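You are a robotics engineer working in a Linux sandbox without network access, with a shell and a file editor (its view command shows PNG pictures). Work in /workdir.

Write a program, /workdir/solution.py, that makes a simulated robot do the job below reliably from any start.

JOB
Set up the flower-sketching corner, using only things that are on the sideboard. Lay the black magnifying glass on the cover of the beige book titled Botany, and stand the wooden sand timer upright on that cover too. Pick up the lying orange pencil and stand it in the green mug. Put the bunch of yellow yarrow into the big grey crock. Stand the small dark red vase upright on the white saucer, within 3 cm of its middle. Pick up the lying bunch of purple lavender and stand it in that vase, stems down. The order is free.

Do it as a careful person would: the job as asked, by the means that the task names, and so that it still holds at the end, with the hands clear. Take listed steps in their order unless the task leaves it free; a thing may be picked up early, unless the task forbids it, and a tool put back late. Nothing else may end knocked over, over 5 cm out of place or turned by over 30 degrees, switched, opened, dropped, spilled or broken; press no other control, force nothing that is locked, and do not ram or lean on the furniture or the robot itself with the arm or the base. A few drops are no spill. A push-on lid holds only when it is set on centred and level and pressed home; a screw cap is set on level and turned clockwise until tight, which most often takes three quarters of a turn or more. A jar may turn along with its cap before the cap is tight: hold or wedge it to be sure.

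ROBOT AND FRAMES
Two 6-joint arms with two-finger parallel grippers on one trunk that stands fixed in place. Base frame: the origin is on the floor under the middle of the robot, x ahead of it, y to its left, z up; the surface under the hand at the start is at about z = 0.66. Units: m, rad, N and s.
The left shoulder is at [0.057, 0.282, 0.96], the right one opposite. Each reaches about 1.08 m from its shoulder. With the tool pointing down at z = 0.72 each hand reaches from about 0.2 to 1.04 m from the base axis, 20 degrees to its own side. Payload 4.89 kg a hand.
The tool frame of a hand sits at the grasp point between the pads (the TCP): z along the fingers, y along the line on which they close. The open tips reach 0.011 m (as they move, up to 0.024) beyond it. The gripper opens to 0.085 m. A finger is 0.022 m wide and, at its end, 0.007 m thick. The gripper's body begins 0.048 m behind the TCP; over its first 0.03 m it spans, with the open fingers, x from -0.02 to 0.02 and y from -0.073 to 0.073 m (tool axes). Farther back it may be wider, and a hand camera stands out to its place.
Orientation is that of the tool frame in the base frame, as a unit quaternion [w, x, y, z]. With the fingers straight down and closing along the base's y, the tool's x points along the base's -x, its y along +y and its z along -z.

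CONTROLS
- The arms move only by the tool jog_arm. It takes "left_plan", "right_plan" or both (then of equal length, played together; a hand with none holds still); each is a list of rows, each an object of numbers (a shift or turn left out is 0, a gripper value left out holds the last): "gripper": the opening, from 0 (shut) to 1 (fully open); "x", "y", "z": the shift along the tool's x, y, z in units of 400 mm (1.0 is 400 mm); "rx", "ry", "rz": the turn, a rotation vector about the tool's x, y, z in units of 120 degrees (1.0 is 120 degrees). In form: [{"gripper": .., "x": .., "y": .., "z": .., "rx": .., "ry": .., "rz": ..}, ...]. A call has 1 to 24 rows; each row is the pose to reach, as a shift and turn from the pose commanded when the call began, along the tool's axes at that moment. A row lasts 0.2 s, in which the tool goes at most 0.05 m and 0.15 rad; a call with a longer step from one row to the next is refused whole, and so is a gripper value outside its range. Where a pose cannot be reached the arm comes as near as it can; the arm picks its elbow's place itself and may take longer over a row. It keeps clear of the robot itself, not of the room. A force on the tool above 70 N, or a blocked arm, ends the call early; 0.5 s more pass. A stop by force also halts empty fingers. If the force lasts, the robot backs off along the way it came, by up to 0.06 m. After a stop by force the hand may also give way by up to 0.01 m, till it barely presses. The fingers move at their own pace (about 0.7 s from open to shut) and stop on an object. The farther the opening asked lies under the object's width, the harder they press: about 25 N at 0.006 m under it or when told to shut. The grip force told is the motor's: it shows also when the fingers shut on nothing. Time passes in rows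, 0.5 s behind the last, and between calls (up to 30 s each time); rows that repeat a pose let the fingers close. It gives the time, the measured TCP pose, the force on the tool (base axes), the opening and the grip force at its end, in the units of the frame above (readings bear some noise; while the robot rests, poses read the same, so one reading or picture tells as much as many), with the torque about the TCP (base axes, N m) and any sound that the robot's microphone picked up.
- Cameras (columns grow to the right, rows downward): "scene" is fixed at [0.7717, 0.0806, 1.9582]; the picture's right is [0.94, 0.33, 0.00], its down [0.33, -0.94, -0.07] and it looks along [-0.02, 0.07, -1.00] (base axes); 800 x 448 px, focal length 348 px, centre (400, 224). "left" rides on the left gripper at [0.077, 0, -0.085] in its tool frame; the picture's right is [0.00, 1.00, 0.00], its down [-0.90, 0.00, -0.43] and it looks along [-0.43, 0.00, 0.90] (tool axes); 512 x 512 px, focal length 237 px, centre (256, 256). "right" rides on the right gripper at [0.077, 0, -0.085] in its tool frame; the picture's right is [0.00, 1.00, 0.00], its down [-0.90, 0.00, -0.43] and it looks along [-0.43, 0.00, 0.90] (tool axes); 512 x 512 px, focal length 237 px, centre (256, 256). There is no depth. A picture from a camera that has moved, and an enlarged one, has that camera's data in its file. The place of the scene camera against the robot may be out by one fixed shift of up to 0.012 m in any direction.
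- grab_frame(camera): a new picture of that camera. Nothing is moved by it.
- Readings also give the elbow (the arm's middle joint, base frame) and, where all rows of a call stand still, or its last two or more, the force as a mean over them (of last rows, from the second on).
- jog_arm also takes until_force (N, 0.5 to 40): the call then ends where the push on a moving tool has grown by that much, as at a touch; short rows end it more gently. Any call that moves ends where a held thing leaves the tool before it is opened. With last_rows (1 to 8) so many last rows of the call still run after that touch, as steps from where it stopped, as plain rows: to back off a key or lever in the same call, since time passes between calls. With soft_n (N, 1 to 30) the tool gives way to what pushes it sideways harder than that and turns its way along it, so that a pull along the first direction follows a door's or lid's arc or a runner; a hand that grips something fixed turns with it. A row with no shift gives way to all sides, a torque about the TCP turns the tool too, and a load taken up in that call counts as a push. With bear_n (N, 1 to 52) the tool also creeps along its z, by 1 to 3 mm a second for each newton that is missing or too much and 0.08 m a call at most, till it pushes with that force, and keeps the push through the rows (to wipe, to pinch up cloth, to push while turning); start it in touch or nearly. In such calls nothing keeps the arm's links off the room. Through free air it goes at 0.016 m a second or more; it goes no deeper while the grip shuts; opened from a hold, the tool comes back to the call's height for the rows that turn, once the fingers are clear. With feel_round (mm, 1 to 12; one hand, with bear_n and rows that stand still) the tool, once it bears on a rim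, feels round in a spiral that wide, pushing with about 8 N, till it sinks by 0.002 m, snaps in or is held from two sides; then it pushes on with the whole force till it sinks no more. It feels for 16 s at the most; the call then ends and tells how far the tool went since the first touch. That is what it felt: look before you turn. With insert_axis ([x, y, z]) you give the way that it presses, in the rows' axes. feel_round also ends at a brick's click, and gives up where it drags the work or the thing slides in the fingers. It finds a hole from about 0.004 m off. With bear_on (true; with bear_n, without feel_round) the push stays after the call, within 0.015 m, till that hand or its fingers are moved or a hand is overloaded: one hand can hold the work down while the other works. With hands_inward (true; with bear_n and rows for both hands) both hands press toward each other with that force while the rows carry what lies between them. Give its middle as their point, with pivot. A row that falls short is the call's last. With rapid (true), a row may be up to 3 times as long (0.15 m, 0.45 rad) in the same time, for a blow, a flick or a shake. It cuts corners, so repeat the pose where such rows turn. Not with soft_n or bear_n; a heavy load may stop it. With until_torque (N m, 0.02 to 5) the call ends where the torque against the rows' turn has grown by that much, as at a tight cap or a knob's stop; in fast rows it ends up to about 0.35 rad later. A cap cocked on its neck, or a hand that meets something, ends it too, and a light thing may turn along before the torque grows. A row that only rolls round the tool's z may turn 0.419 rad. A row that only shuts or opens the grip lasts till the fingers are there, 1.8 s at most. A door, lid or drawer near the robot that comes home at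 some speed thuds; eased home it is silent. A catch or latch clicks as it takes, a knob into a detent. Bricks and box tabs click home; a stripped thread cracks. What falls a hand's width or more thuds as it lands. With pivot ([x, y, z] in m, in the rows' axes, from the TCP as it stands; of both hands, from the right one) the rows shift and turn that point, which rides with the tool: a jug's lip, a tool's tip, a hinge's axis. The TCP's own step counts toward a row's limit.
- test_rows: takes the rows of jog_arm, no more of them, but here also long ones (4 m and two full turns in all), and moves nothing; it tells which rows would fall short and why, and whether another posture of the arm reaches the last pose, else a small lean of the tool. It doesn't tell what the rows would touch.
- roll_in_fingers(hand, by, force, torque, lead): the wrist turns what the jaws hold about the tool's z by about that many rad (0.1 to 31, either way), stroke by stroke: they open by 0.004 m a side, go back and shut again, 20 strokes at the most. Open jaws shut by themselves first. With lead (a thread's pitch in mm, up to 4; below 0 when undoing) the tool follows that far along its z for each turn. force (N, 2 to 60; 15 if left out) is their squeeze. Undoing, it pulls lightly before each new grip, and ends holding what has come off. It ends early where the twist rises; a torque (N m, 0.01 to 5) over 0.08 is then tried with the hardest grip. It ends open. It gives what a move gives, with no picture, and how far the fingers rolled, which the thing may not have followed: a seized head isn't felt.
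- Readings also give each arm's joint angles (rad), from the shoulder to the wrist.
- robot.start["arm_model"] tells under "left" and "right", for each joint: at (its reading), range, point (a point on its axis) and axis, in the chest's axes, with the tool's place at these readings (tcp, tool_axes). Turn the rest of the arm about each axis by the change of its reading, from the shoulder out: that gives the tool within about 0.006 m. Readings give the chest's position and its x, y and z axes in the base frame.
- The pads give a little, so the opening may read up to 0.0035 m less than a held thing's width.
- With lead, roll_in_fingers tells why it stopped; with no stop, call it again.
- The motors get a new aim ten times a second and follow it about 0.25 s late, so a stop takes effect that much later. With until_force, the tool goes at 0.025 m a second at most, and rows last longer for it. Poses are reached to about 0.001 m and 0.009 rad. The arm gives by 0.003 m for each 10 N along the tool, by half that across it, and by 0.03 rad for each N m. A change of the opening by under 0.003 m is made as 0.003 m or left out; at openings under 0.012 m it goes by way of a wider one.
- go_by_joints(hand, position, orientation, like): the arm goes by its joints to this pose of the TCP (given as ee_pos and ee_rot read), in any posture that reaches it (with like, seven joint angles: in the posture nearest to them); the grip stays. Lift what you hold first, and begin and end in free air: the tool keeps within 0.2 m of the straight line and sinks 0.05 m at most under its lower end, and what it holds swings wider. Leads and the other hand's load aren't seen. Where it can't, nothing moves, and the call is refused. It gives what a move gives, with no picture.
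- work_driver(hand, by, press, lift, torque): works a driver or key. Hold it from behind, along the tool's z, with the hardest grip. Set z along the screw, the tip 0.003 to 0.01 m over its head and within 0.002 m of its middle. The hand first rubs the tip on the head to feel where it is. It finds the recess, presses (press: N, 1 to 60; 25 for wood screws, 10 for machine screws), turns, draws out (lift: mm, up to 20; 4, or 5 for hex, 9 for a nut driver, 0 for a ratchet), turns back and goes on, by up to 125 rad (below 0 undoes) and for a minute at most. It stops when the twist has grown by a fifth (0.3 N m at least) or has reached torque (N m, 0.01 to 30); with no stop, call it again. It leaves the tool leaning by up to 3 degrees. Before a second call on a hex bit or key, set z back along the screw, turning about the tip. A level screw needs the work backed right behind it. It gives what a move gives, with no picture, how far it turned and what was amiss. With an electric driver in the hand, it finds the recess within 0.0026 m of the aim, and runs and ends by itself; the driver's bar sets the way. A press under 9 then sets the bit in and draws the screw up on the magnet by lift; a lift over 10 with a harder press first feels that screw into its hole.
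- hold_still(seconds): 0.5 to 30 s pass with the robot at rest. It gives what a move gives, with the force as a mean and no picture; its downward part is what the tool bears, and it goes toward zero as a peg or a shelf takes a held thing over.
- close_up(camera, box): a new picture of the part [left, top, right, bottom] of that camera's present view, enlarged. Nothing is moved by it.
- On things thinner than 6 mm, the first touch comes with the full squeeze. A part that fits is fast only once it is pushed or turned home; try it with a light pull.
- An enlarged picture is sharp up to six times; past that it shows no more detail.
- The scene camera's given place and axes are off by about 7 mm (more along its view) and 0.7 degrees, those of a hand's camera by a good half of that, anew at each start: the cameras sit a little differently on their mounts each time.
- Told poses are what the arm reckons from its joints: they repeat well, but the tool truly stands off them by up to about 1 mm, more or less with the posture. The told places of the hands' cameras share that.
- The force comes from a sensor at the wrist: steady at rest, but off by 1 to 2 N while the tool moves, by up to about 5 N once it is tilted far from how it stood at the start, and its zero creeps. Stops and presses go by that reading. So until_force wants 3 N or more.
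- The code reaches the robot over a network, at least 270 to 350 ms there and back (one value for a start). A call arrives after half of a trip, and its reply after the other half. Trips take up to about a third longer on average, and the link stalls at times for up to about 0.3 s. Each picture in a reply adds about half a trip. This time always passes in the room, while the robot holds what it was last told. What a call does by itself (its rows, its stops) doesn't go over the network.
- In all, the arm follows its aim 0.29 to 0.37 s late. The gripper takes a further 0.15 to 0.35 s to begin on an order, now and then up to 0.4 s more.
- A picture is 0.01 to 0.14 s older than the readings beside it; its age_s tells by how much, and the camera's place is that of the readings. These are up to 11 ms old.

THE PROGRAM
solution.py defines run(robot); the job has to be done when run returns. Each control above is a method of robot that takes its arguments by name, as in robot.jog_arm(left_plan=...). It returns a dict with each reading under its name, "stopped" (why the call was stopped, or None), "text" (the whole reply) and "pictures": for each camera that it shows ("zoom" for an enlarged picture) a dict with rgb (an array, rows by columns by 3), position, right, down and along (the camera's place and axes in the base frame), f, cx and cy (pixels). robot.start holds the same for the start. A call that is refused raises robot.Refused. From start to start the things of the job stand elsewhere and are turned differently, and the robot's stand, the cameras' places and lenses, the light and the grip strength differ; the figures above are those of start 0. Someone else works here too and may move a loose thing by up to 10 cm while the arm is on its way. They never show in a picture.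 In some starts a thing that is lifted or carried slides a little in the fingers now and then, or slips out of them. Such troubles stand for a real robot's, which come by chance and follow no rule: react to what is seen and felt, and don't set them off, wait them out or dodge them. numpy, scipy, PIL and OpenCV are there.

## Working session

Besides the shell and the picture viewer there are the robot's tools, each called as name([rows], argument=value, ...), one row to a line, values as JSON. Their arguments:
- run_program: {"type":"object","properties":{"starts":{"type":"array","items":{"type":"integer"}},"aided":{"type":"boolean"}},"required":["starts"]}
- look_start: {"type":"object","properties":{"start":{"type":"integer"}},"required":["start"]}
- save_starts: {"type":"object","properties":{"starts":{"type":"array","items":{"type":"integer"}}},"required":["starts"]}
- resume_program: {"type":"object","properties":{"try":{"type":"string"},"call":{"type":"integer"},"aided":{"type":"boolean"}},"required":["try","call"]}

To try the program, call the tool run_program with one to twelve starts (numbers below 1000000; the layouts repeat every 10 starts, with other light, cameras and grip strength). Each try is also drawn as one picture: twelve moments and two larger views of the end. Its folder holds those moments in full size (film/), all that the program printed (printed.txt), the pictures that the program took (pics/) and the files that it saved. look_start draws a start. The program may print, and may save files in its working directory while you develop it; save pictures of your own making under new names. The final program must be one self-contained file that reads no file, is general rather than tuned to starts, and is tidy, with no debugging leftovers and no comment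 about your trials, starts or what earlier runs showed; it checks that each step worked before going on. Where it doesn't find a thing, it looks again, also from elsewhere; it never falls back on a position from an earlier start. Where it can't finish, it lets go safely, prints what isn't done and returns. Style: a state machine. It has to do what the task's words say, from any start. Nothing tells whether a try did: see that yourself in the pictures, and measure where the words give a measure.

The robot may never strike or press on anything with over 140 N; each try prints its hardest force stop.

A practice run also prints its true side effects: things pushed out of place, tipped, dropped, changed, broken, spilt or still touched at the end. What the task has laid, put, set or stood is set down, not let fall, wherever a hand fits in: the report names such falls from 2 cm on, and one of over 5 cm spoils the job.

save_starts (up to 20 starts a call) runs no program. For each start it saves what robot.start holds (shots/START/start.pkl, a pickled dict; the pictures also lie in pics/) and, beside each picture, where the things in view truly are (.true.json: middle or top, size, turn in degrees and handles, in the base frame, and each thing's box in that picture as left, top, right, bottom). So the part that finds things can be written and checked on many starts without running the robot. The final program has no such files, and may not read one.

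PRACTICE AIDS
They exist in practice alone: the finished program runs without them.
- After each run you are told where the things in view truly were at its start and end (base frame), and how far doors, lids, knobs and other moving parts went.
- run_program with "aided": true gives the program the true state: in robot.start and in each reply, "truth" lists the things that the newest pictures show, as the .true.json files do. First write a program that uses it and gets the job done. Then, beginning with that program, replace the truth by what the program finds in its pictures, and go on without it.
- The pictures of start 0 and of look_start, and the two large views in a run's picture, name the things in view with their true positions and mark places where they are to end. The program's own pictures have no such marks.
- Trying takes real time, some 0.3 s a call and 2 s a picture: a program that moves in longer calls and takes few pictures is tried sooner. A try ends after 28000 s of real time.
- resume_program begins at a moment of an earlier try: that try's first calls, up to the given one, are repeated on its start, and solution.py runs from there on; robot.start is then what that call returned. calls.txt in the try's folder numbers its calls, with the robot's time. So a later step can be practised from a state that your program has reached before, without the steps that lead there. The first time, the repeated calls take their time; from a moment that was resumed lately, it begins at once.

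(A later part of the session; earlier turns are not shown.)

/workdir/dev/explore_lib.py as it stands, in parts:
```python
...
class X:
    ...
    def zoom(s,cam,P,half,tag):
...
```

```bash
cd /workdir; cat src/35_things.py src/60_grasp.py
```

```text
# ---------------------------------------------------------------- the things
# A standing thing's frame lies under its middle. A lying thing's frame lies on the top under its lower end (the
# magnifier's under its lens), with x along it. The book's frame lies in the middle of its cover, with y along it.

X_AXIS, Y_AXIS = heading(0.0), heading(np.pi / 2)
BOOK_SIZE, BOOK_TOP = np.array([0.171, 0.22]), 0.04
CROCK_HEIGHT, CROCK_MOUTH = 0.238, 0.074
MUG_HEIGHT, MUG_RIM, MUG_FLOOR = 0.095, 0.039, 0.007
VASE_HEIGHT, VASE_LIP, VASE_BELLY, VASE_FLOOR = 0.111, 0.0178, 0.034, 0.005
TIMER_HEIGHT, TIMER_RADIUS = 0.081, 0.017
SAUCER_HEIGHT, SAUCER_RADIUS, SAUCER_FLOOR = 0.018, 0.06, 0.007
LENS_RADIUS, LENS_TO_END = 0.023, 0.081
LENGTH = {"pencil": 0.178, "lavender": 0.207, "yarrow": 0.21}
LEANING_RADIUS = {"pencil": 0.075, "lavender": 0.055, "yarrow": 0.07}
AXIS_HEIGHT = {"pencil": 0.0035, "lavender": 0.008, "yarrow": 0.012}
HEADS = np.array([0.193, -0.005, 0.02])     # the middle of the yarrow's flower heads

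BODY = {name: np.array(balls, float) for name, balls in {
    "magnifier": [(*(0.018 * heading(a)[:2]), 0.004, 0.007) for a in np.arange(0, 6.2, 0.7)]
                 + [(x, 0, 0.004, 0.005) for x in np.arange(0.03, 0.08, 0.012)],
    "timer": [(0, 0, z, 0.02) for z in (0.018, 0.04, 0.063)],
    "vase": [(0, 0, 0.035, 0.035), (0, 0, 0.06, 0.026), (0, 0, 0.094, 0.02)],
    "pencil": [(x, 0, 0.0035, 0.0045) for x in np.linspace(0.004, 0.174, 12)],
    "lavender": [(x, 0, 0.008, 0.007) for x in (0.006, 0.02, 0.034, 0.048)]
                + [(x, 0, 0.012, 0.013) for x in (0.07, 0.09, 0.11, 0.13)]
                + [(x, y, 0.013, 0.014) for x in (0.155, 0.175, 0.195) for y in (-0.012, 0.012)],
    "yarrow": [(x, 0, 0.01, 0.008) for x in (0.007, 0.022, 0.037, 0.052)]
              + [(x, y * x, 0.016, 0.012) for x in (0.08, 0.11, 0.14, 0.165) for y in (-0.14, 0.14)]
              + [(0.193, y, 0.019, 0.018) for y in np.linspace(-0.041, 0.041, 5)],
}.items()}

# A thing that cannot be taken to its place as it lies counts as a kind of its own, and is first moved to a free spot:
# a timer or a vase that has fallen over (UPRIGHT gives its standing frame), and lavender with no room round its heads.
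AWKWARD = {"timer": "tipped timer", "vase": "tipped vase", "lavender": "cramped lavender"}
UPRIGHT = {"tipped timer": Pose(TIMER_RADIUS * UP, turn(np.pi / 2 * Y_AXIS)),
           "tipped vase": Pose(0.044 * UP, turn(np.radians(104) * Y_AXIS))}
BODY.update({kind: np.column_stack([UPRIGHT[kind].apply(BODY[name][:, :3]), BODY[name][:, 3]]) if kind in UPRIGHT else BODY[name]
             for name, kind in AWKWARD.items()})

HOLDER = {"magnifier": "book", "timer": "book", "yarrow": "crock", "vase": "saucer", "lavender": "vase", "pencil": "mug"}
WORDS = {"magnifier": "the magnifying glass lies on the book", "timer": "the sand timer stands on the book",
         "yarrow": "the yarrow is in the crock", "vase": "the vase stands on the saucer",
         "lavender": "the lavender stands in the vase", "pencil": "the pencil stands in the mug"}


def tubes_of(name, pose):
    """Upright tubes (x, y, inner radius, outer radius, top) that cover a thing."""
    x, y, z = pose.p
    if name in BODY:
        return [(*c[:2], -1, r, c[2] + r) for c, r in zip(pose.apply(BODY[name][:, :3]), BODY[name][:, 3])]
    if name == "book":
        spots = pose.apply([(a, b, 0) for a in (-0.05, 0.05) for b in (-0.075, 0, 0.075)])
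        return [(*spot[:2], -1, 0.06, z) for spot in spots]
    return {"crock": [(x, y, CROCK_MOUTH - 0.003, 0.1, z + CROCK_HEIGHT + 0.002)],
            "saucer": [(x, y, -1, SAUCER_RADIUS, z + SAUCER_HEIGHT)],
            "mug": [(x, y, MUG_RIM - 0.006, MUG_RIM + 0.002, z + MUG_HEIGHT)]
                   + [(*pose.apply([out, 0, 0])[:2], -1, 0.016, z + 0.085) for out in (0.052, 0.064)]}[name]


@dataclass
class Scene:
    """What is known of the sideboard: where the things are, and tubes that cover whatever else lies on it."""
    board: Board
    things: dict = field(default_factory=dict)
    clutter: list = field(default_factory=list)
    placed: set = field(default_factory=set)

    def tubes(self, without=()):
        tubes = list(self.clutter)
        for name, pose in self.things.items():
            if name in without:
                continue
            if name in self.placed and name in LENGTH:
                x, y, z = self.things[HOLDER[name]].p
                tubes.append((x, y, -1, LEANING_RADIUS[name], z + LENGTH[name] + 0.005))
            else:
                tubes += tubes_of(name, pose)
        return tubes

    def on_cover(self, points, border=0.0):
        return bool((np.abs(self.things["book"].inverse().apply(points)[..., :2]) < BOOK_SIZE / 2 - border).all())

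    def support(self, name, pose):
        """The height of what a thing at that place rests on."""
        middle = pose.apply(BODY[name][:, :3].mean(axis=0))
        if "book" in self.things and self.on_cover(middle):
            return self.things["book"].p[2]
        on_saucer = name not in LENGTH and "saucer" in self.things and gap(middle, self.things["saucer"].p) < 0.035
        return self.board.z + SAUCER_FLOOR * on_saucer

    def rests_in_place(self, name):
        """Whether the magnifier, the timer or the vase is where the job wants it."""
        if name == "vase":
            return gap(self.things[name].p, self.things["saucer"].p) < 0.02
        return self.on_cover(self.things[name].apply(BODY[name][:, :3]), BODY[name][:, 3].max())


# ---------------------------------------------------------------- grasps and set-downs

@dataclass(frozen=True)
class Grip:
    """How the fingers take a thing: their opening beforehand, its width between the pads, and the tips' height.

    A bunch is squeezed only with `force`. To let go, the fingers open by `slack` and the hand draws back by `retreat`.
    """
    opening: float
    width: float
    tip_height: float = None
    force: float = None
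    slack: float = 0.018
    retreat: float = 0.07

    @property
    def gentle(self):
        return self.force is not None

    @property
    def parting(self):
        return min(self.width + self.slack, FULL_OPENING)


GRIP = {"magnifier": Grip(0.035, 0.007, 0.0008), "timer": Grip(0.06, 0.0335), "vase": Grip(0.062, 0.0355),
        "pencil": Grip(0.026, 0.008, -0.0004), "lavender": Grip(0.062, 0.0467, -0.0004, 8.0, retreat=0.1),
        "yarrow": Grip(0.034, 0.0131, 0.0008, 7.5, slack=FULL_OPENING), "cramped lavender": Grip(0.044, 0.044, 0.002, slack=0.0),
        "tipped timer": Grip(0.06, 0.0335), "tipped vase": Grip(FULL_OPENING, 2 * VASE_BELLY, retreat=0.09)}
# Where along a lying thing the pads go, and the cost of each lean of the tool toward its upper end (degrees).
LYING_GRASP = {"magnifier": (0.05, {0: 0.0, 10: 0.7, -10: 0.7, 20: 1.4, -20: 1.4, 35: 3.0, -35: 3.0}),
               "pencil": (0.125, {0: 0.0, 10: 0.7, 20: 1.4, -10: 2.0}),
               "lavender": (0.175, {10: 0.0, 20: 0.3, 0: 0.2, 30: 2.0, -10: 3.0}),
               "cramped lavender": (0.13, {0: 0.0, -10: 0.5, 10: 0.5, -20: 1.5, -30: 2.5}),
               "yarrow": (0.069, {40: 0.0, 30: 0.3, 20: 1.0, 10: 2.0, 0: 3.0})}
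SIDE_LEANS = {0: 0.0, 3: 1.0, -3: 1.2, 5: 2.5, -5: 2.5, 9: 4.0, -9: 4.0}
HOVER, LIFT = 0.11, 0.07
PENCIL_REVERSED = Pose(LENGTH["pencil"] * X_AXIS, turn(np.pi * UP))
YAWS = np.radians(np.arange(0, 360, 15))


def tip_depth(R, opening):
    """How far the lowest edge of the finger tips lies below the TCP."""
    return -R[2, 2] * finger_reach(opening) + 0.011 * abs(R[2, 0]) + (opening / 2 + 0.006) * abs(R[2, 1])


def leaning(lean, side_lean, camera_side):
    """The axes of a tool over a lying thing, which leans toward that thing's upper end and to its side."""
    return turn(side_lean * X_AXIS) @ axes(-np.cos(lean) * UP - np.sin(lean) * X_AXIS, camera_side * X_AXIS)


def lying_grasp(name, at, lean, side_lean, camera_side):
    """The grasp in which the pads' edge on the side of the thing's upper end crosses it at `at`."""
    grip, R = GRIP[name], leaning(lean, side_lean, camera_side)
    contact = np.array([at - 0.011 / np.cos(lean), 0, 0.01 if grip.gentle else 0.004])
    return Pose(contact + R[:, 2] / R[2, 2] * (grip.tip_height + tip_depth(R, grip.width) - contact[2]), R)


def tipped_grasps(name):
    """The timer is taken by a plate and the vase by its belly, best with the tool leaning toward their upper end."""
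    grip, heights = GRIP[name], {"tipped timer": {TIMER_HEIGHT - 0.006: 0.0, 0.006: 3.0}, "tipped vase": {0.043: 0.0}}[name]
    for height, lean, aside, side in product(heights, (45, 35, 55, 20, 0, -20, -35), (0, 8, -8, 18, -18, 30, -30), (1, -1)):
        spot, R = UPRIGHT[name].apply(height * UP), leaning(*np.radians([lean, aside]), side)
        back = max(max(tip_depth(R, grip.opening), tip_depth(R, grip.width)) + 0.002 - spot[2], 0.0) / -R[2, 2]
        if back < 0.015:
            yield heights[height] + abs(lean - 45) / 20 + abs(aside) / 8, Pose(spot, R).backed(back)


def grasps(name):
    """Tool poses in the thing's frame, each with a cost."""
    if name in UPRIGHT:
        return list(tipped_grasps(name))
    if name in ("timer", "vase"):
        height = {"timer": TIMER_HEIGHT - 0.006, "vase": VASE_HEIGHT - 0.004}[name]
        return [(1.5 * abs(lean), Pose(height * UP, turn(yaw * UP) @ turn(lean * Y_AXIS) @ axes(-UP, X_AXIS)))
                for lean in np.radians([0, 20, -20, 40, -40]) for yaw in YAWS]
    at, leans = LYING_GRASP[name]
    flipped = {"lavender": 2.5, "yarrow": 1.0}.get(name, 0.0)
    side_leans = [0] if name == "lavender" else SIDE_LEANS      # its flat heads slide out of pads that are not level
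    return [(leans[lean] + SIDE_LEANS[aside] + flipped * (side > 0), lying_grasp(name, at, *np.radians([lean, aside]), side))
            for lean, aside, side in product(leans, side_leans, (1, -1)) if name != "yarrow" or side * lean < 15]


def stood(name, foot, yaw, lean):
    """The pose of a lying thing that is stood with its lower end at foot, leaning away from the hand."""
    R = turn(yaw * UP) @ turn((lean - np.pi / 2) * Y_AXIS)
    return Pose(foot - AXIS_HEIGHT[name] * R[:, 2], R)


def places(name, arm, scene):
    """Poses in which the thing is let go in its place, each with a cost."""
    holder = scene.things[HOLDER[name]]
    if HOLDER[name] == "book":
        middle = np.array([(LENS_TO_END - LENS_RADIUS) / 2 if name == "magnifier" else 0, 0, 0])
        spots = [(20 * (abs(x) + abs(y) - 0.035), holder.apply([x, y, 0])) for x in (0, -0.02, 0.02) for y in (-0.035, 0.035, -0.055, 0.055)]
        poses = [(cost, Pose(spot, turn(yaw * UP)) @ Pose(-middle, np.eye(3))) for cost, spot in spots for yaw in YAWS]
        return [(cost + 25 * abs(pose.R @ middle @ holder.R[:, 1]), pose) for cost, pose in poses
                if scene.on_cover(pose.apply(BODY[name][:, :3]), BODY[name][:, 3].max() + 0.012)]
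    if name == "vase":
        return [(0.0, Pose(holder.p + SAUCER_FLOOR * UP, turn(yaw * UP))) for yaw in YAWS]
    if name == "pencil":
        return [(abs(lean - 0.3), stood(name, holder.p + MUG_FLOOR * UP - 0.04 * lean * heading(yaw), yaw, lean))
                for lean in (0.3, 0.15, 0.0) for yaw in YAWS]
    if name == "lavender":
        return [(1 + SIDE[arm] * np.sin(yaw), stood(name, holder.p + VASE_FLOOR * UP, yaw, 0.0)) for yaw in YAWS]
    # The hand does not fit into the crock. The yarrow goes in as deep as can be, with its heads short of the middle,
    # since it slides off the finger tips as they open.
    return [(100 * (0.05 - depth) + 10 * (lean - 0.1),
             stood(name, holder.p + (CROCK_HEIGHT - depth) * UP - (HEADS[0] * np.sin(lean) + 0.02) * heading(yaw), yaw, lean))
            for yaw in YAWS for lean in (0.1, 0.2) for depth in (0.05, 0.04)]


def resting_places(name, board):
    """Poses anywhere on the top in which to put a thing back, each with a cost.

    A tipped thing goes on its foot or else, to be stood up from there, with its upper end away from the wall.
    """
    spots = [board.point(u, v) for u in np.arange(board.ends[0] + 0.2, board.ends[1] - 0.2, 0.07) for v in (-0.17, -0.25, -0.33)]
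    if name in UPRIGHT:
        turns = [(0.0, turn(yaw * UP) @ UPRIGHT[name].R.T) for yaw in YAWS[::2]]
        turns += [(8 + 3 * heading(yaw) @ board.inward, turn(yaw * UP)) for yaw in YAWS[::2]]
    else:
        rises = (0.0, 0.3, -0.3, 0.7) if name in LENGTH else (0.0,)
        turns = [(3 * abs(rise), turn(yaw * UP) @ turn(-rise * Y_AXIS)) for yaw in YAWS[::2] for rise in rises]
    body, poses = BODY[name], []
    for cost, R in turns:
        centres = body[:, :3] @ R.T
        offset = at_height(-centres.mean(axis=0), -(centres[:, 2] - body[:, 3]).min())
        poses += [(cost, Pose(spot + offset, R)) for spot in spots]
    return poses


def load_of(name, grasp):
    """Balls in the tool frame that cover the held thing."""
    return np.column_stack([grasp.inverse().apply(BODY[name][:, :3]), BODY[name][:, 3]])


def entries(name, arm, scene, pose, grasp):
    """Tool poses clear of the holder from which a straight move leads to the set-down, the best first."""
    rim = {"yarrow": CROCK_HEIGHT, "lavender": VASE_HEIGHT, "pencil": MUG_HEIGHT}.get(name, 0.02)
    foot = (pose @ grasp.inverse()).p
    rise = scene.things[HOLDER[name]].p[2] + rim + 0.03 - foot[2]
    toward_arm = np.cross(UP, unit(at_height(shoulder(arm) - foot, 0)))
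    leans = [turn(angle * toward_arm) for angle in ((0.0, 0.2, 0.4) if name == "yarrow" else (0.0,))]
    return [Pose(foot + rise * UP + lean @ (pose.p - foot), lean @ pose.R) for lean in leans]


def strain(q, room):
    """A cost for postures that are tight, stretched or near a joint's limit."""
    limits = np.minimum(q - JOINT_LOW, JOINT_HIGH - q).min(axis=-1)
    return (2 * ramp(room, 0.03, 0.0) + ramp(limits, 0.35, 0.0) + ramp(np.abs(q[..., 4]), 0.6, 0.2)
            + ramp(q[..., 2], 0.9, 0.25))


@dataclass
class SetDown:
    """The tool's pose at which it lets go, and the pose and posture from which it gets there on a straight way."""
    cost: float
    pose: Pose
    above: Pose
    q_above: np.ndarray


@dataclass
class Transfer:
    """A way to take one thing to its place; the grasp is given in the thing's frame."""
    name: str
    arm: str
    cost: float
    thing: Pose
    grasp: Pose
    q_hover: np.ndarray
    set_down: SetDown


class Planner:
    """Chooses among grasps and set-downs, with the idle arm taken to stand in the given postures."""

    def __init__(self, scene, idle):
        self.scene, self.idle = scene, idle

    def space(self, arm, opening, without=(), load=None):
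        return Space(self.scene.board, self.scene.tubes(without), arm, self.idle[other(arm)], opening, load)

    def beneath(self, name):
        """The thing itself and what it rests on: the pads may touch these."""
        height = self.scene.things[name].p[2] - self.scene.board.z
        return [name, "book"] if abs(height - BOOK_TOP) < 0.005 else [name]

    def transfers(self, name, present, count=3):
        """The best few transfers, cheapest first; present gives the posture of each arm that may be used."""
        thing, grip = self.scene.things[name], GRIP[name]
        frames = [thing, thing @ PENCIL_REVERSED] if name == "pencil" else [thing]
        options = [(cost, frame, grasp) for frame in frames for cost, grasp in grasps(name)]
        poses = [frame @ grasp for _, frame, grasp in options]
        ranked = []
        for arm in present:
            for flip in (1, -1):
                q = joints_for(arm, poses, flip)
                room = self.space(arm, grip.opening, self.beneath(name)).room(q, touching=True)
                cost = strain(q, room) + 0.12 * np.abs(q - present[arm]).sum(axis=1) + (flip * present[arm][4] < 0)
                ranked += [(options[k][0] + cost[k], arm, flip, k) for k in np.flatnonzero(room > 0.002)]
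        found, tried = [], {}
        for cost, arm, flip, k in sorted(ranked):
            tried[arm, flip] = tried.get((arm, flip), 0) + 1
            if len(found) >= count and cost > sorted(t.cost for t in found)[count - 1] or tried[arm, flip] > 12:
                continue
            transfer = self._complete(name, arm, flip, cost, *options[k][1:])
            found += [transfer] if transfer else []
        return sorted(found, key=lambda transfer: transfer.cost)[:count]

    def _complete(self, name, arm, flip, cost, thing, grasp):
        pose, grip, without = thing @ grasp, GRIP[name], self.beneath(name)
        q_in, room_in = self.space(arm, grip.opening, without).track(pose.line_to(pose.backed(HOVER), 0.02), flip, True)
        q_up, room_up = self.space(arm, grip.width, without).track(pose.line_to(pose.shifted(LIFT * UP), 0.02), flip, True)
        set_down = self.set_down if name in HOLDER else self.put_back if name in UPRIGHT else self.slide
        down = set_down(name, arm, grasp, q_up[-1]) if min(room_in, room_up) > 0.002 else None
        return down and Transfer(name, arm, cost + down.cost, thing, grasp, q_in[-1], down)

    def _spaces(self, name, arm, grasp, without):
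        """The space of the hand as it opens, and as it carries the thing."""
        opened = self.space(arm, GRIP[name].parting, [name] + ["book"] * ("book" in without))
        return opened, self.space(arm, GRIP[name].width, [name, *without], load_of(name, grasp))

    @staticmethod
    def _holders(name):
        """What the carried thing comes to touch; the yarrow has to pass the crock's rim."""
        return [] if name == "yarrow" else [HOLDER[name], HOLDER.get(HOLDER[name])]

    @staticmethod
    def _ranked(arm, options, spaces, start):
        """The best of the tool poses (cost, pose) at which the hand has room, in the wrist posture of start."""
        q = joints_for(arm, [pose for _, pose in options], np.sign(start[4]))
        rough = np.array([cost for cost, _ in options]) + 0.2 * np.abs(q - start).sum(axis=1)
        usable = np.flatnonzero(~np.isnan(rough))
        if not len(usable):
            return []
        chain = arm_chain(arm, q[usable])
        room = np.min([space.hand_room(chain["p"], chain["R"], True)[0] for space in spaces], axis=0)
        costs = rough[usable] + strain(q[usable], room)
        return [(costs[k], options[usable[k]][1]) for k in np.argsort(costs) if room[k] > 0.002][:25]

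    @staticmethod
    def _checked(name, cost, pose, above, spaces, flip):
        """The set-down, if the way in and the way back are free."""
        if spaces[0].track(pose.line_to(pose.backed(GRIP[name].retreat), 0.02), flip, True)[1] < 0.002:
            return None
        q, room = spaces[1].track(pose.line_to(above, 0.02), flip, True)
        return SetDown(cost, pose, above, q[-1]) if room > 0.002 and q[-1, 2] > 0.45 else None

    def set_down(self, name, arm, grasp, start):
        """The best set-down for a held thing, or None."""
        spaces = self._spaces(name, arm, grasp, self._holders(name))
        options = [(cost, place @ grasp) for cost, place in places(name, arm, self.scene)]
        for cost, pose in self._ranked(arm, options, spaces, start):
            for above in entries(name, arm, self.scene, pose, grasp):
                down = self._checked(name, cost, pose, above, spaces, np.sign(start[4]))
                if down:
                    return down
        return None

    def corrected(self, transfer, grasp, shift):
        """The transfer's set-down for a changed grasp and a shifted holder, or None."""
        down, change = transfer.set_down, transfer.grasp.inverse() @ grasp
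        spaces = self._spaces(transfer.name, transfer.arm, grasp, self._holders(transfer.name))
        pose, above = (pose.shifted(shift) @ change for pose in (down.pose, down.above))
        return self._checked(transfer.name, down.cost, pose, above, spaces, np.sign(down.q_above[4]))

    def put_back(self, name, arm, grasp, start):
        """A set-down on any free part of the top, or None."""
        spaces = self._spaces(name, arm, grasp, [])
        options = [(cost, place @ grasp) for cost, place in resting_places(name, self.scene.board)]
        downs = (self._checked(name, cost, pose, pose.shifted(LIFT * UP), spaces, np.sign(start[4]))
                 for cost, pose in self._ranked(arm, options, spaces, start))
        return next(filter(None, downs), None)

    def slide(self, name, arm, grasp, start):
        """The end of a sideways push along the top, with its beginning as `above`; or None."""
        thing, spaces = self.scene.things[name], self._spaces(name, arm, grasp, [])
        first = thing @ grasp
        ends = [(20 * (0.08 - abs(way)), first.shifted(way * thing.R[:, 1])) for way in (0.08, -0.08, 0.05, -0.05)]
        options = [(cost, end) for cost, end in ends if self.scene.board.inset(end.p) > 0.09]
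        downs = (self._checked(name, cost, end, first, spaces, np.sign(start[4]))
                 for cost, end in (self._ranked(arm, options, spaces, start) if options else []))
        return next(filter(None, downs), None)


def parking_posture(space, arm, eye):
    """A raised and folded posture that has room and hides little of the top from a camera at eye."""
    q = np.array([[swing, lean, bend, lean + bend, np.pi / 2, roll] for swing in (-0.6, -0.9, -1.2, -1.5)
                  for lean, bend in ((-0.55, 2.0), (-0.5, 1.6), (-0.4, 1.3)) for roll in (0.0, -1.0, 1.0)])
    top = board_grid(space.board, 0.04).points(space.board.z + 0.05).reshape(-1, 3)
    hidden = np.array([blocked(eye, top, *arm_balls(arm, row)).mean() for row in q])
    return q[np.argmin(hidden + 5 * ramp(space.room(q), 0.07, 0.0) + 0.01 * np.abs(q - [-0.9, -0.5, 1.6, 1.1, 1.6, 0]).sum(axis=1))]


SIGHT = unit([-0.15, 0.0, 1.0])         # the tool direction in which the fingers leave the camera a wide view


def viewpoints(target, distance, tilts):
    """Tool poses from which the hand's camera sees the target from that far, with the tool tilted by these angles."""
    leans = [turn(tilt * heading(a)) for tilt in tilts for a in (YAWS[::2] if tilt else [0.0])]
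    turns = [lean @ axes(-UP, heading(yaw)) for lean in leans for yaw in YAWS[::2]]
    return [Pose(target - R @ (distance * SIGHT + CAMERA_MOUNT.p), R) for R in turns]


def sees_past_itself(arm, q, target):
    """Whether the arm's own links leave its camera a free view of the target."""
    centres, radii = arm_balls(arm, q)
    eye = (tool_poses(arm, q)[0] @ CAMERA_MOUNT).p
    return not blocked(eye, target, centres[:MID_BALLS], radii[:MID_BALLS] + 0.02)[0]
```

```bash
cd /workdir; cat src/65_crew.py; cat src/50_rig.py
```

```text
# ---------------------------------------------------------------- moving about and looking

def must(stopped):
    if stopped:
        raise Setback(stopped)


def corners_round(point, half):
    return [point + half * side for side in np.vstack([np.eye(3), -np.eye(3)])]


class Skills:
    """What the states are made of: safe moves, ways to look at things, and the work of the fingers."""

    def __init__(self, robot):
        self.rig, self.rng = Rig(robot), np.random.default_rng(0)
        self.scene, self.parking, self.held = None, {}, {}

    def planner(self):
        return Planner(self.scene, {arm: self.rig.joints(arm) for arm in ARMS})

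    def way(self, arm, q):
        """A free route to the posture, or None; what the arm holds stays over the top where that can be."""
        start, transfer = self.rig.joints(arm), self.held.get(arm)
        if not transfer:
            space = self.planner().space(arm, self.rig.opening(arm))
            return space.route(start, q, self.rng) or space.route(start, q, self.rng, margin=0.01)
        space = self.planner().space(arm, self.rig.opening(arm), [transfer.name], load_of(transfer.name, transfer.grasp))
        upright = None if transfer.name in LENGTH or transfer.name in UPRIGHT else transfer.grasp.R[2]
        return space.route(start, q, self.rng, upright, 0.09) or space.route(start, q, self.rng, upright, margin=0.012)

    def go(self, arm, q, may_ask=True):
        """Moves the arm to a posture; if it finds no way, an empty other arm makes room for it."""
        if np.abs(self.rig.joints(arm) - q).max() < 0.01:
            return
        corners = self.way(arm, q)
        if corners is None and may_ask and other(arm) not in self.held:
            self.go(other(arm), self.parking[other(arm)], may_ask=False)
            corners = self.way(arm, q)
        if corners is None:
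            raise Setback(f"no free way for the {arm} arm")
        must(self.rig.travel(arm, corners, 0.028 if arm in self.held else 0.042))

    def park(self, arm):
        self.go(arm, self.parking[arm])

    def aim_camera(self, arm, poses, costs, target):
        """Takes the empty hand to the best of these poses for a look at the target, and tells whether it got there."""
        start, space = self.rig.joints(arm), self.planner().space(arm, self.rig.opening(arm))
        q = np.vstack([joints_for(arm, poses, flip) for flip in (1, -1)])
        costs = np.tile(costs, 2) + 0.15 * np.abs(q - start).sum(axis=1) + 1.5 * (q[:, 4] * start[4] < 0)
        usable = ~np.isnan(costs) & np.tile(space.in_bounds(np.array([pose.p for pose in poses])), 2)
        q, costs, room = q[usable], costs[usable], space.room(q[usable])
        goals = (q[k] for k in np.argsort(costs + strain(q, room / 2)) if room[k] > 0.025 and sees_past_itself(arm, q[k], target))
        for goal in islice(goals, 5):
            corners = space.route(self.rig.joints(arm), goal, self.rng)
            if corners and not self.rig.travel(arm, corners, 0.042):
                return True
        return False

    def watch(self, arm, targets, avoided, elevation, half):
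        """A close picture of the targets by the empty hand's camera, from across the avoided lines of sight."""
        middle, tilt = np.mean(targets, axis=0), np.arccos(elevation)
        poses = [pose for distance in (0.3, 0.42, 0.55) for pose in viewpoints(middle, distance, tilt * np.array([0.5, 0.8, 1.05]))]
        eyes = np.array([(pose @ CAMERA_MOUNT).p for pose in poses])
        sights = unit(eyes - middle)
        costs = 3 * np.linalg.norm(eyes - middle, axis=1) + 3 * np.abs(sights[:, 2] - elevation)
        for line in avoided:
            costs += 4 * (sights @ unit(line)) ** 2 + 2 * (sights[:, :2] @ unit(line)[:2]) ** 2
        centres, radii = self.rig.balls(other(arm))
        if "crock" in self.scene.things and gap(middle, self.scene.things["crock"].p) > 0.1:
            centres = np.vstack([centres, self.scene.things["crock"].p + np.outer([0.08, 0.14, 0.2], UP)])
            radii = np.append(radii, [0.105] * 3)
        for target in targets:
            costs += 4 * blocked(eyes, target + 0.02 * unit(eyes - target), centres, radii + 0.008)
        if self.rig.opening(arm) < 0.07:
            self.rig.set_opening(arm, FULL_OPENING)
        if not self.aim_camera(arm, poses, costs, middle):
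            return []
        return [self.rig.look_closely(self.rig.look(arm), corners_round(middle, half))]

    def glimpses(self, arm, point):
        """Ever more pictures of a place: by the hand as it stands, by the scene camera, then from two new sides."""
        if arm:
            yield self.rig.look(arm)
        yield self.rig.look_closely(self.rig.look("scene"), corners_round(point, 0.2))
        free, avoided = [arm for arm in ARMS if arm not in self.held], []
        if not free:
            return
        watcher = arm if arm in free else min(free, key=lambda arm: gap(shoulder(arm), point))
        if other(watcher) in free:
            self.park(other(watcher))
        for _ in range(2):
            for view in self.watch(watcher, [point], avoided, 0.92, 0.22):
                avoided.append(view.pose.p - point)
                yield view

    def relocate(self, name, arm, known=()):
        """Looks for a thing round where it was, notes where it is, and returns how far it has moved."""
        old, views = self.scene.things[name], list(known)
        new = find_near(name, views, old) if views else None
        middle = old.apply([LOOKS[name].middle, 0, CROCK_HEIGHT if name == "crock" else 0.04])
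        glimpses = self.glimpses(arm, middle)
        while new is None:
            views.append(next(glimpses, None))
            if views[-1] is None:
                raise Missing(name)
            new = find_near(name, views[-1:], old) or (len(views) > 1 and find_near(name, views, old)) or None
        self.scene.things[name] = new
        return displacement(name, old, new)

    def has_gone(self, name, arm):
        """Whether the thing's place shows without it, to this hand's camera or else to the scene camera."""
        pose = self.scene.things[name]
        for view in islice(self.glimpses(arm, pose.p), 0 if name in UPRIGHT else 2):
            found = match_in_place(name, view, pose, 0.1)
            if found.visible > 0.3:
                return found.fit < 0.6 * LOOKS[name].least
        return False

    def overview(self):
        """The scene camera's pictures of the whole top, with the empty hands out of the way."""
        for arm in ARMS:
            if arm not in self.held:
                self.park(arm)
        whole, board = self.rig.look("scene"), self.scene.board
        edges = np.linspace(board.ends[0] - 0.1, board.ends[1] - 0.15, 4)
        return [whole] + [self.rig.look_closely(whole, [board.point(u, v, h) for u in pair for v in (0, -board.depth) for h in (0, 0.12)])
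                          for pair in zip(edges, edges[1:])]

    def sweep(self, arm, shifts, yaws):
        """Pictures by the hand from above the top, at these distances to its own side."""
        board, views = self.scene.board, []
        self.park(other(arm))
        middle = board.local(np.array([0.45, 0.22 * SIDE[arm]]))[0]
        for shift, yaw in zip(shifts, yaws):
            target = board.point(middle + shift * SIDE[arm], -0.26)
            poses = viewpoints(target, 0.42, [0.0, 0.25])
            costs = np.array([20 * (1 + pose.R[2, 2]) + 2 * (1 + pose.R[:, 0] @ heading(yaw)) for pose in poses])
            if self.aim_camera(arm, poses, costs, target):
                views.append(self.rig.look(arm))
        return views

    def feel_for_top(self, arm, pose, grip):
        """Lowers the open fingers till they touch the top, and returns the grasp pose at the height felt."""
        rig = self.rig
        spare = grip.tip_height + tip_depth(pose.R, grip.width) - tip_depth(pose.R, grip.opening)
        touch = pose.shifted(-spare * UP)
        rig.move(arm, pose.shifted(max(0.004 - spare, 0) * UP), 0.005, until_force=5)
        for _ in range(2):
            if not rig.move(arm, touch.shifted(-0.007 * UP), 0.001, until_force=4):
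                raise Setback("the top was not felt")
            error = rig.pose(arm).p[2] - touch.p[2]
            if error < 0.004:
                break
        else:
            raise Setback("a finger landed on something")
        must(rig.move(arm, pose.shifted(error * UP), 0.004))
        return pose.shifted(error * UP)

    def squeeze_gently(self, arm, grip):
        """Closes on a bunch just so far that the squeeze holds it, which is well under what breaks it."""
        rig = self.rig
        stiffness = 1400 + 53 * rig.strength
        asked = grip.width - PAD_GIVE - grip.force / stiffness
        for _ in range(4):
            rig.set_opening(arm, asked)
            rig.rest()
            missing = grip.force - rig.squeeze(arm)
            if -7 < missing < 2.2:
                return
            if rig.squeeze(arm) > 1 or rig.opening(arm) < asked + LEAST_STEP:
                asked -= np.clip(missing / stiffness, -LEAST_STEP, LEAST_STEP)
            rig.set_opening(arm, asked + 3 * LEAST_STEP)

    def close_on(self, arm, grip):
        rig = self.rig
        if grip.gentle:
            self.squeeze_gently(arm, grip)
        else:
            rig.set_opening(arm, 0.0)
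        if abs(rig.opening(arm) - grip.width) > (0.3 * grip.width if grip.gentle else 0.004) or rig.squeeze(arm) < 3:
            raise Setback("the fingers did not close on the thing as expected")

    def holds(self, arm):
        """Whether the fingers still have the thing; a gentle grip that has gone slack is tightened by the least step."""
        rig, grip = self.rig, GRIP[self.held[arm].name]
        if grip.gentle and rig.squeeze(arm) < 3:
            rig.rest(1.0)
            if rig.squeeze(arm) < 3:
                rig.set_opening(arm, rig.asked[arm] - LEAST_STEP)
                rig.rest()
        return rig.squeeze(arm) > 1.5 and rig.opening(arm) > 0.5 * grip.width

    def check_hold(self, arm):
        if not self.holds(arm):
            raise Setback("the thing has left the fingers")

    def lower(self, arm, pose, beyond):
        """Lowers the held thing to the pose, or a little beyond, till it is borne. Returns the height left to go.

        The force reading wavers while the arm moves, so an early stop counts only if it comes twice at one height.
        """
        rig, limit, last = self.rig, 4.0, np.inf
        for goal, pace in ((pose.shifted(0.008 * UP), 0.004), (pose.shifted(-beyond * UP), 0.0012)):
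            while rig.move(arm, goal, pace, until_force=limit):
                self.check_hold(arm)
                left = rig.pose(arm).p[2] - pose.p[2]
                if left < 0.003 or last - left < 0.002:
                    return left
                limit, last = min(limit + 1.0, 7.0), left
        return rig.pose(arm).p[2] - pose.p[2]

    def release(self, arm):
        """Opens the fingers and draws the hand back."""
        rig, transfer = self.rig, self.held.pop(arm)
        self.scene.things[transfer.name] = rig.pose(arm) @ transfer.grasp.inverse()
        rig.set_opening(arm, rig.opening(arm) + GRIP[transfer.name].slack)
        rig.move(arm, rig.aim[arm].backed(GRIP[transfer.name].retreat), 0.012)


# ---------------------------------------------------------------- the robot

LEAST_STEP, PAD_GIVE = 0.0031, 0.0007       # of the fingers' opening


class Rig:
    """The robot's controls in terms of poses in the base frame."""

    def __init__(self, robot):
        self.robot, self.reading = robot, robot.start
        self.aim = {arm: self.pose(arm) for arm in ARMS}
        self.asked = {arm: self.opening(arm) for arm in ARMS}
        self.camera_error, self.strength = {}, None

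    def pose(self, arm):
        rotation = Rotation.from_quat(np.roll(self.reading[arm + "_ee_rot"], -1))
        return Pose(np.array(self.reading[arm + "_ee_pos"], float), rotation.as_matrix())

    def joints(self, arm):
        return np.delete(np.array(self.reading[arm + "_joint angles"], float), 2)

    def opening(self, arm):
        return float(self.reading[arm + "_opening"])

    def squeeze(self, arm):
        return float(self.reading[arm + "_grasp_force"])

    def force(self, arm):
        return np.array(self.reading[arm + "_ft_force"], float)

    def _jog(self, arm, rows, **options):
        self.reading = self.robot.jog_arm(**{arm + "_plan": rows}, **options)
        if self.reading["stopped"]:
            self.aim[arm] = self.pose(arm)
        return self.reading["stopped"]

    def follow(self, arm, poses, **options):
        """Goes through the poses, each in one row unless it is too far for that. Returns why it stopped early, or None."""
        poses = [row for a, b in zip([self.aim[arm]] + poses, poses) for row in a.line_to(b, 0.049, 0.147)]
        for first in range(0, len(poses), 24):
            steps = [self.aim[arm].inverse() @ pose for pose in poses[first:first + 24]]
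            rows = [np.append(s.p / 0.4, Rotation.from_matrix(s.R).as_rotvec() / np.radians(120)) for s in steps]
            stopped = self._jog(arm, [dict(zip(("x", "y", "z", "rx", "ry", "rz"), row.tolist())) for row in rows], **options)
            if stopped:
                return stopped
            self.aim[arm] = poses[first + len(steps) - 1]
            if np.linalg.norm(self.aim[arm].p - self.pose(arm).p) > 0.02:
                self.aim[arm] = self.pose(arm)
                return "the arm fell short"
        return None

    def move(self, arm, pose, pace=0.025, **options):
        return self.follow(arm, self.aim[arm].line_to(pose, pace, 3 * pace), **options)

    def travel(self, arm, corners, pace):
        """Follows a route in joint space; pace is the longest step of a row."""
        for a, b in zip(corners, corners[1:]):
            if a[4] * b[4] < 0:
                stopped = self._change_posture(arm, b)
            else:
                stopped = self.follow(arm, paced(self.aim[arm], tool_poses(arm, joint_line(a, b, 0.004)), pace))
            if stopped or np.abs(self.joints(arm) - b).max() > 0.15:
                return stopped or "the arm took another posture"
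        return None

    def _change_posture(self, arm, q):
        pose = tool_poses(arm, q)[0]
        try:
            self.reading = self.robot.go_by_joints(
                hand=arm, position=pose.p.tolist(), like=np.insert(q, 2, 0.0).tolist(),
                orientation=np.roll(Rotation.from_matrix(pose.R).as_quat(), 1).tolist())
        except self.robot.Refused as refusal:
            return str(refusal)
        self.aim[arm] = self.pose(arm) if self.reading["stopped"] else pose
        return self.reading["stopped"]

    def set_opening(self, arm, width):
        self.asked[arm] = float(np.clip(width, 0, FULL_OPENING))
        return self._jog(arm, [{"gripper": self.asked[arm] / FULL_OPENING}])

    def try_strength(self):
        """Shuts the empty fingers to learn how strong they are, and opens them again."""
        self.reading = self.robot.jog_arm(left_plan=[{"gripper": 0.0}], right_plan=[{"gripper": 0.0}])
        self.rest()
        self.strength = max(self.squeeze(arm) for arm in ARMS)
        self.reading = self.robot.jog_arm(left_plan=[{"gripper": 1.0}], right_plan=[{"gripper": 1.0}])

    def rest(self, seconds=0.5):
        self.reading = self.robot.hold_still(seconds=seconds)

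    def balls(self, arm):
        return arm_balls(arm, self.joints(arm), self.opening(arm))

    def view_of(self, camera, picture):
        view = View.of(camera, picture).corrected(self.camera_error.get(camera, np.zeros(6)))
        for arm in ARMS:
            centres, radii = self.balls(arm)
            ahead = (centres - view.pose.p) @ view.pose.R[:, 2] > 0.015
            view.hide(centres[ahead], radii[ahead] + (0.0 if arm == camera else 0.006))
        if camera in ARMS:
            view.hide(self.pose(camera).apply([(0, y, -0.068) for y in (-0.02, 0, 0.02)]), np.full(3, 0.03))
        beam = [(x, y, 0.77) for x in np.arange(-0.11, 0.13, 0.047) for y in np.arange(-0.53, 0.54, 0.053)]
        view.hide(np.array(beam), np.full(len(beam), 0.045))
        return view

    def look(self, camera):
        return self.view_of(camera, self.robot.grab_frame(camera=camera)["pictures"][camera])

    def look_closely(self, view, points):
        """An enlarged picture of the part of a present view that holds the points."""
        pixels = view.pixels(points)
        low, high = pixels.min(axis=0), pixels.max(axis=0)
        half = np.clip(((high - low) / view.size).max(), 1 / 6, 1) * view.size / 2
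        middle = np.clip((low + high) / 2, half, view.size - half)
        box = np.round(np.concatenate([middle - half, middle + half])).astype(int).tolist()
        return self.view_of(view.camera, self.robot.close_up(camera=view.camera, box=box)["pictures"]["zoom"])


def paced(start, poses, pace):
    """Picks rows from closely spaced poses, so that the tool speeds up and slows down gently."""
    steps = [a.inverse() @ b for a, b in zip([start] + poses, poses)]
    way = np.cumsum([max(np.linalg.norm(s.p), Rotation.from_matrix(s.R).magnitude() / 3) for s in steps]) / pace
    count = int(way[-1]) + 2
    speeds = np.minimum(1, 0.5 * np.minimum(np.arange(1, count + 1), np.arange(count, 0, -1)))
    rows = np.searchsorted(way, np.cumsum(speeds) / speeds.sum() * way[-1] - 1e-9)
    return [poses[k] for k in np.minimum(rows, len(poses) - 1)]
```

```bash
cd /workdir; python3 - <<'E'
from PIL import Image, ImageDraw
d='runs/087_start215/pics/'
names=['100_right','109_zoom','110_right','114_left','116_zoom','119_right','121_zoom','124_zoom','129_zoom','133_zoom','134_zoom','135_zoom']
W=Image.new('RGB',(4*450,3*400))
for i,n in enumerate(names):
    im=Image.open(d+n+'.png').convert('RGB'); im.thumbnail((450,400))
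    ImageDraw.Draw(im).text((4,4),n,fill=(255,255,0))
    W.paste(im,((i%4)*450,(i//4)*400))
W.save('/tmp/m215.png')
E
sed -n 80,125p runs/087_start215/calls.txt | tr '\n' ';'
```

```text
80 176.7 s jog_arm;81 178.0 s hold_still;82 179.7 s jog_arm;83 181.5 s jog_arm;84 186.5 s jog_arm;85 191.5 s jog_arm;86 191.7 s grab_frame;87 192.2 s close_up;88 192.7 s grab_frame;89 194.1 s jog_arm;90 198.8 s jog_arm;91 201.2 s jog_arm;92 201.5 s grab_frame;93 202.0 s grab_frame;94 202.4 s close_up;95 204.8 s jog_arm;96 206.9 s jog_arm;97 207.2 s grab_frame;98 207.7 s grab_frame;99 208.2 s close_up;100 211.0 s jog_arm;101 211.3 s grab_frame;102 211.7 s close_up;103 217.8 s jog_arm;104 220.3 s jog_arm;105 220.6 s grab_frame;106 221.1 s close_up;107 222.3 s jog_arm;108 227.5 s jog_arm;109 227.8 s grab_frame;110 228.2 s close_up;111 228.7 s close_up;112 229.2 s close_up;113 237.2 s jog_arm;114 238.7 s jog_arm;115 239.8 s jog_arm;116 240.1 s grab_frame;117 241.9 s jog_arm;118 243.8 s jog_arm;119 244.1 s grab_frame;120 247.4 s jog_arm;121 247.7 s grab_frame;122 250.3 s jog_arm;123 252.0 s jog_arm;124 253.7 s jog_arm;125 256.1 s jog_arm;
```

View /tmp/m215.png

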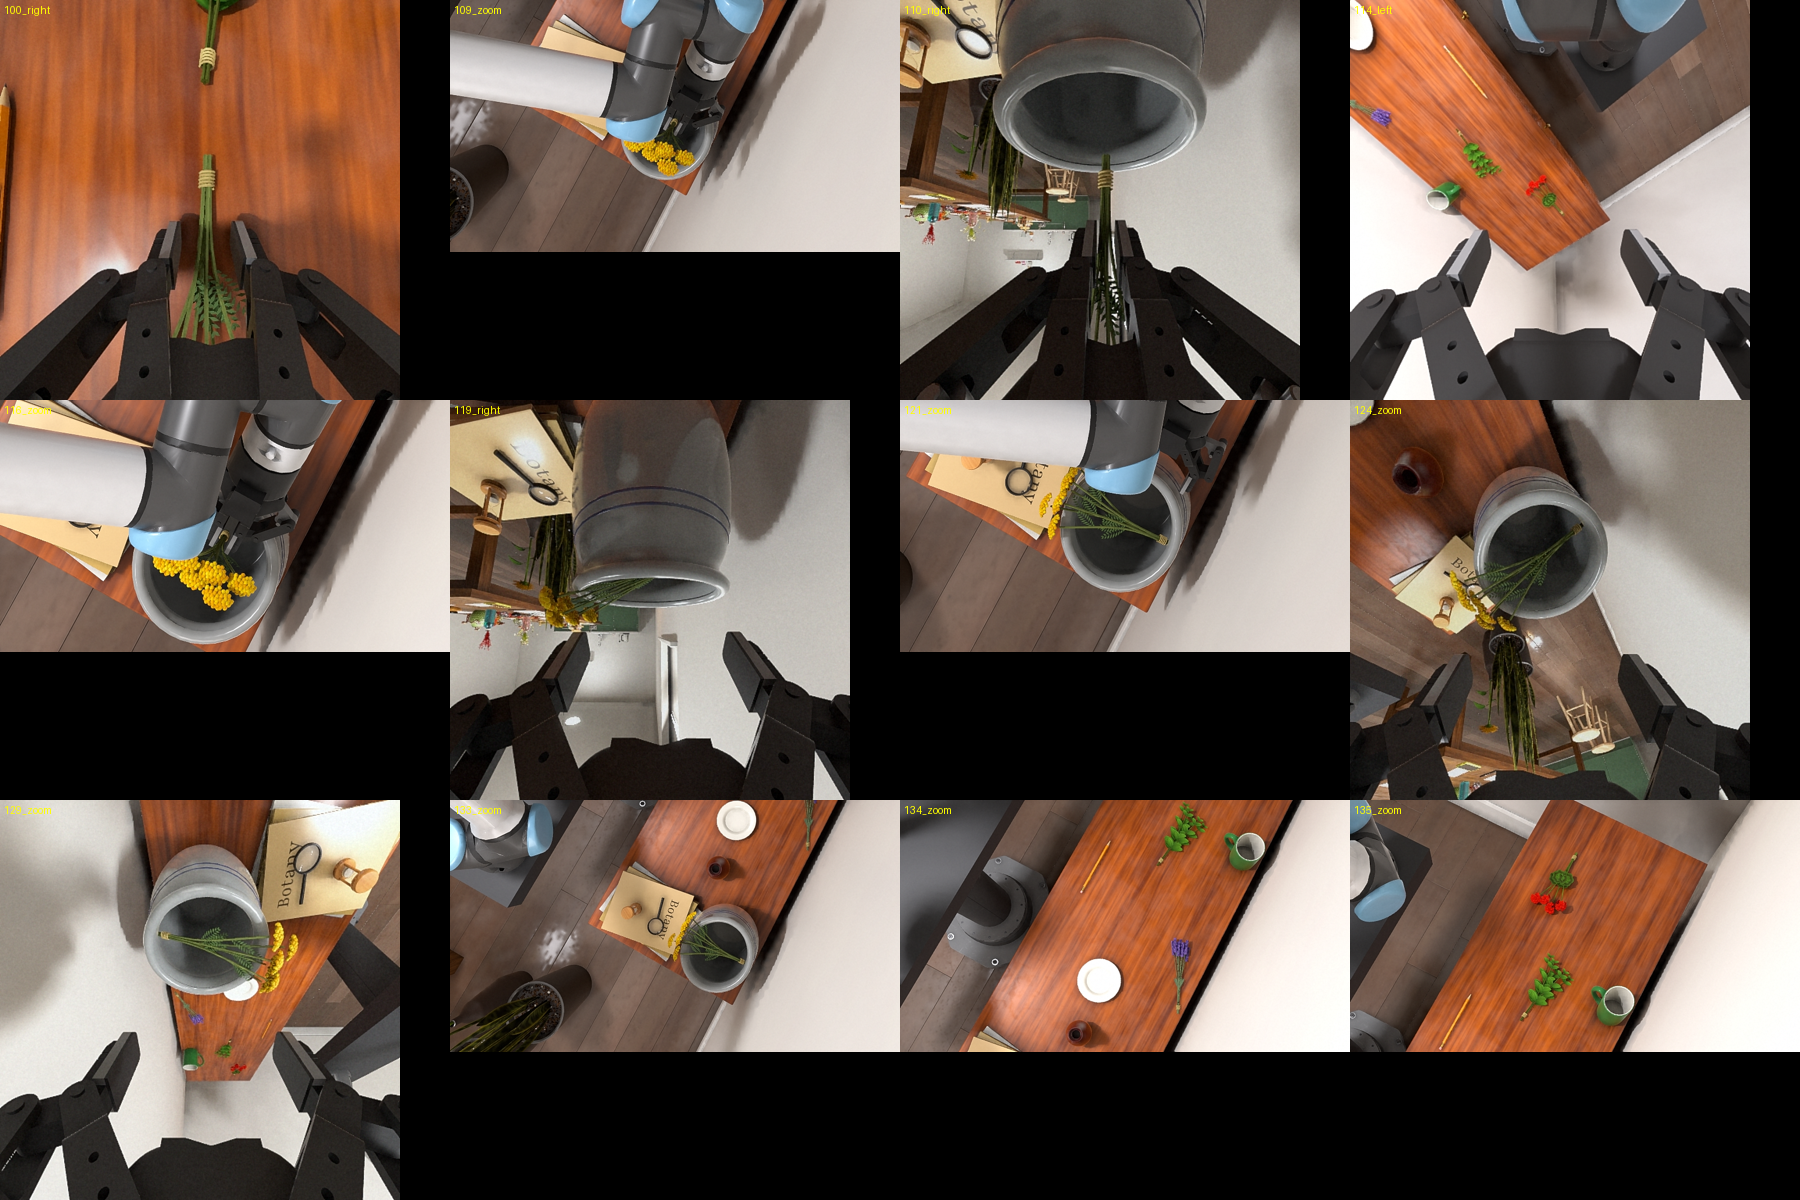

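```bash
cd /workdir; python3 - <<'E'
from PIL import Image, ImageDraw
import glob
S=[218,200,201,202,203,204,205,206,207,208,209]
for part,ss in enumerate((S[:6],S[6:])):
    W=Image.new('RGB',(2*1000,3*420))
    for i,s in enumerate(ss):
        f=sorted(glob.glob(f'runs/087_start{s}/film/*.png'))[-1]
        im=Image.open(f).convert('RGB')
        z=sorted(glob.glob(f'runs/087_start{s}/pics/*zoom.png'))
        W.paste(im.resize((750,420)),((i%2)*1000,(i//2)*420))
        for k,zz in enumerate(z[-3:]):
            t=Image.open(zz).convert('RGB'); t.thumbnail((250,140)); W.paste(t,((i%2)*1000+750,(i//2)*420+140*k))
        ImageDraw.Draw(W).text(((i%2)*1000+4,(i//2)*420+4),str(s),fill=(255,255,0))
    W.save(f'/tmp/ends{part}.png')
E
for s in 218 200 201 202 203 204 205 206 207 208 209; do echo "== $s"; cat runs/087_start$s/printed.txt; done
```

```text
== 218
== 200
== 201
== 202
== 203
== 204
grasp: the pencil has been moved
grasp: the top was not felt
== 205
carry: stopped in row 7 (left hand): the held thing left the tool; the commanded pose is now the measured one
align: the other hand cannot see the pencil's lower end
align: the other hand cannot see the pencil's lower end
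align: there is no room to lower the pencil here
== 206
== 207
grasp: the pencil has been moved
== 208
set_down: the thing has left the fingers
== 209
```

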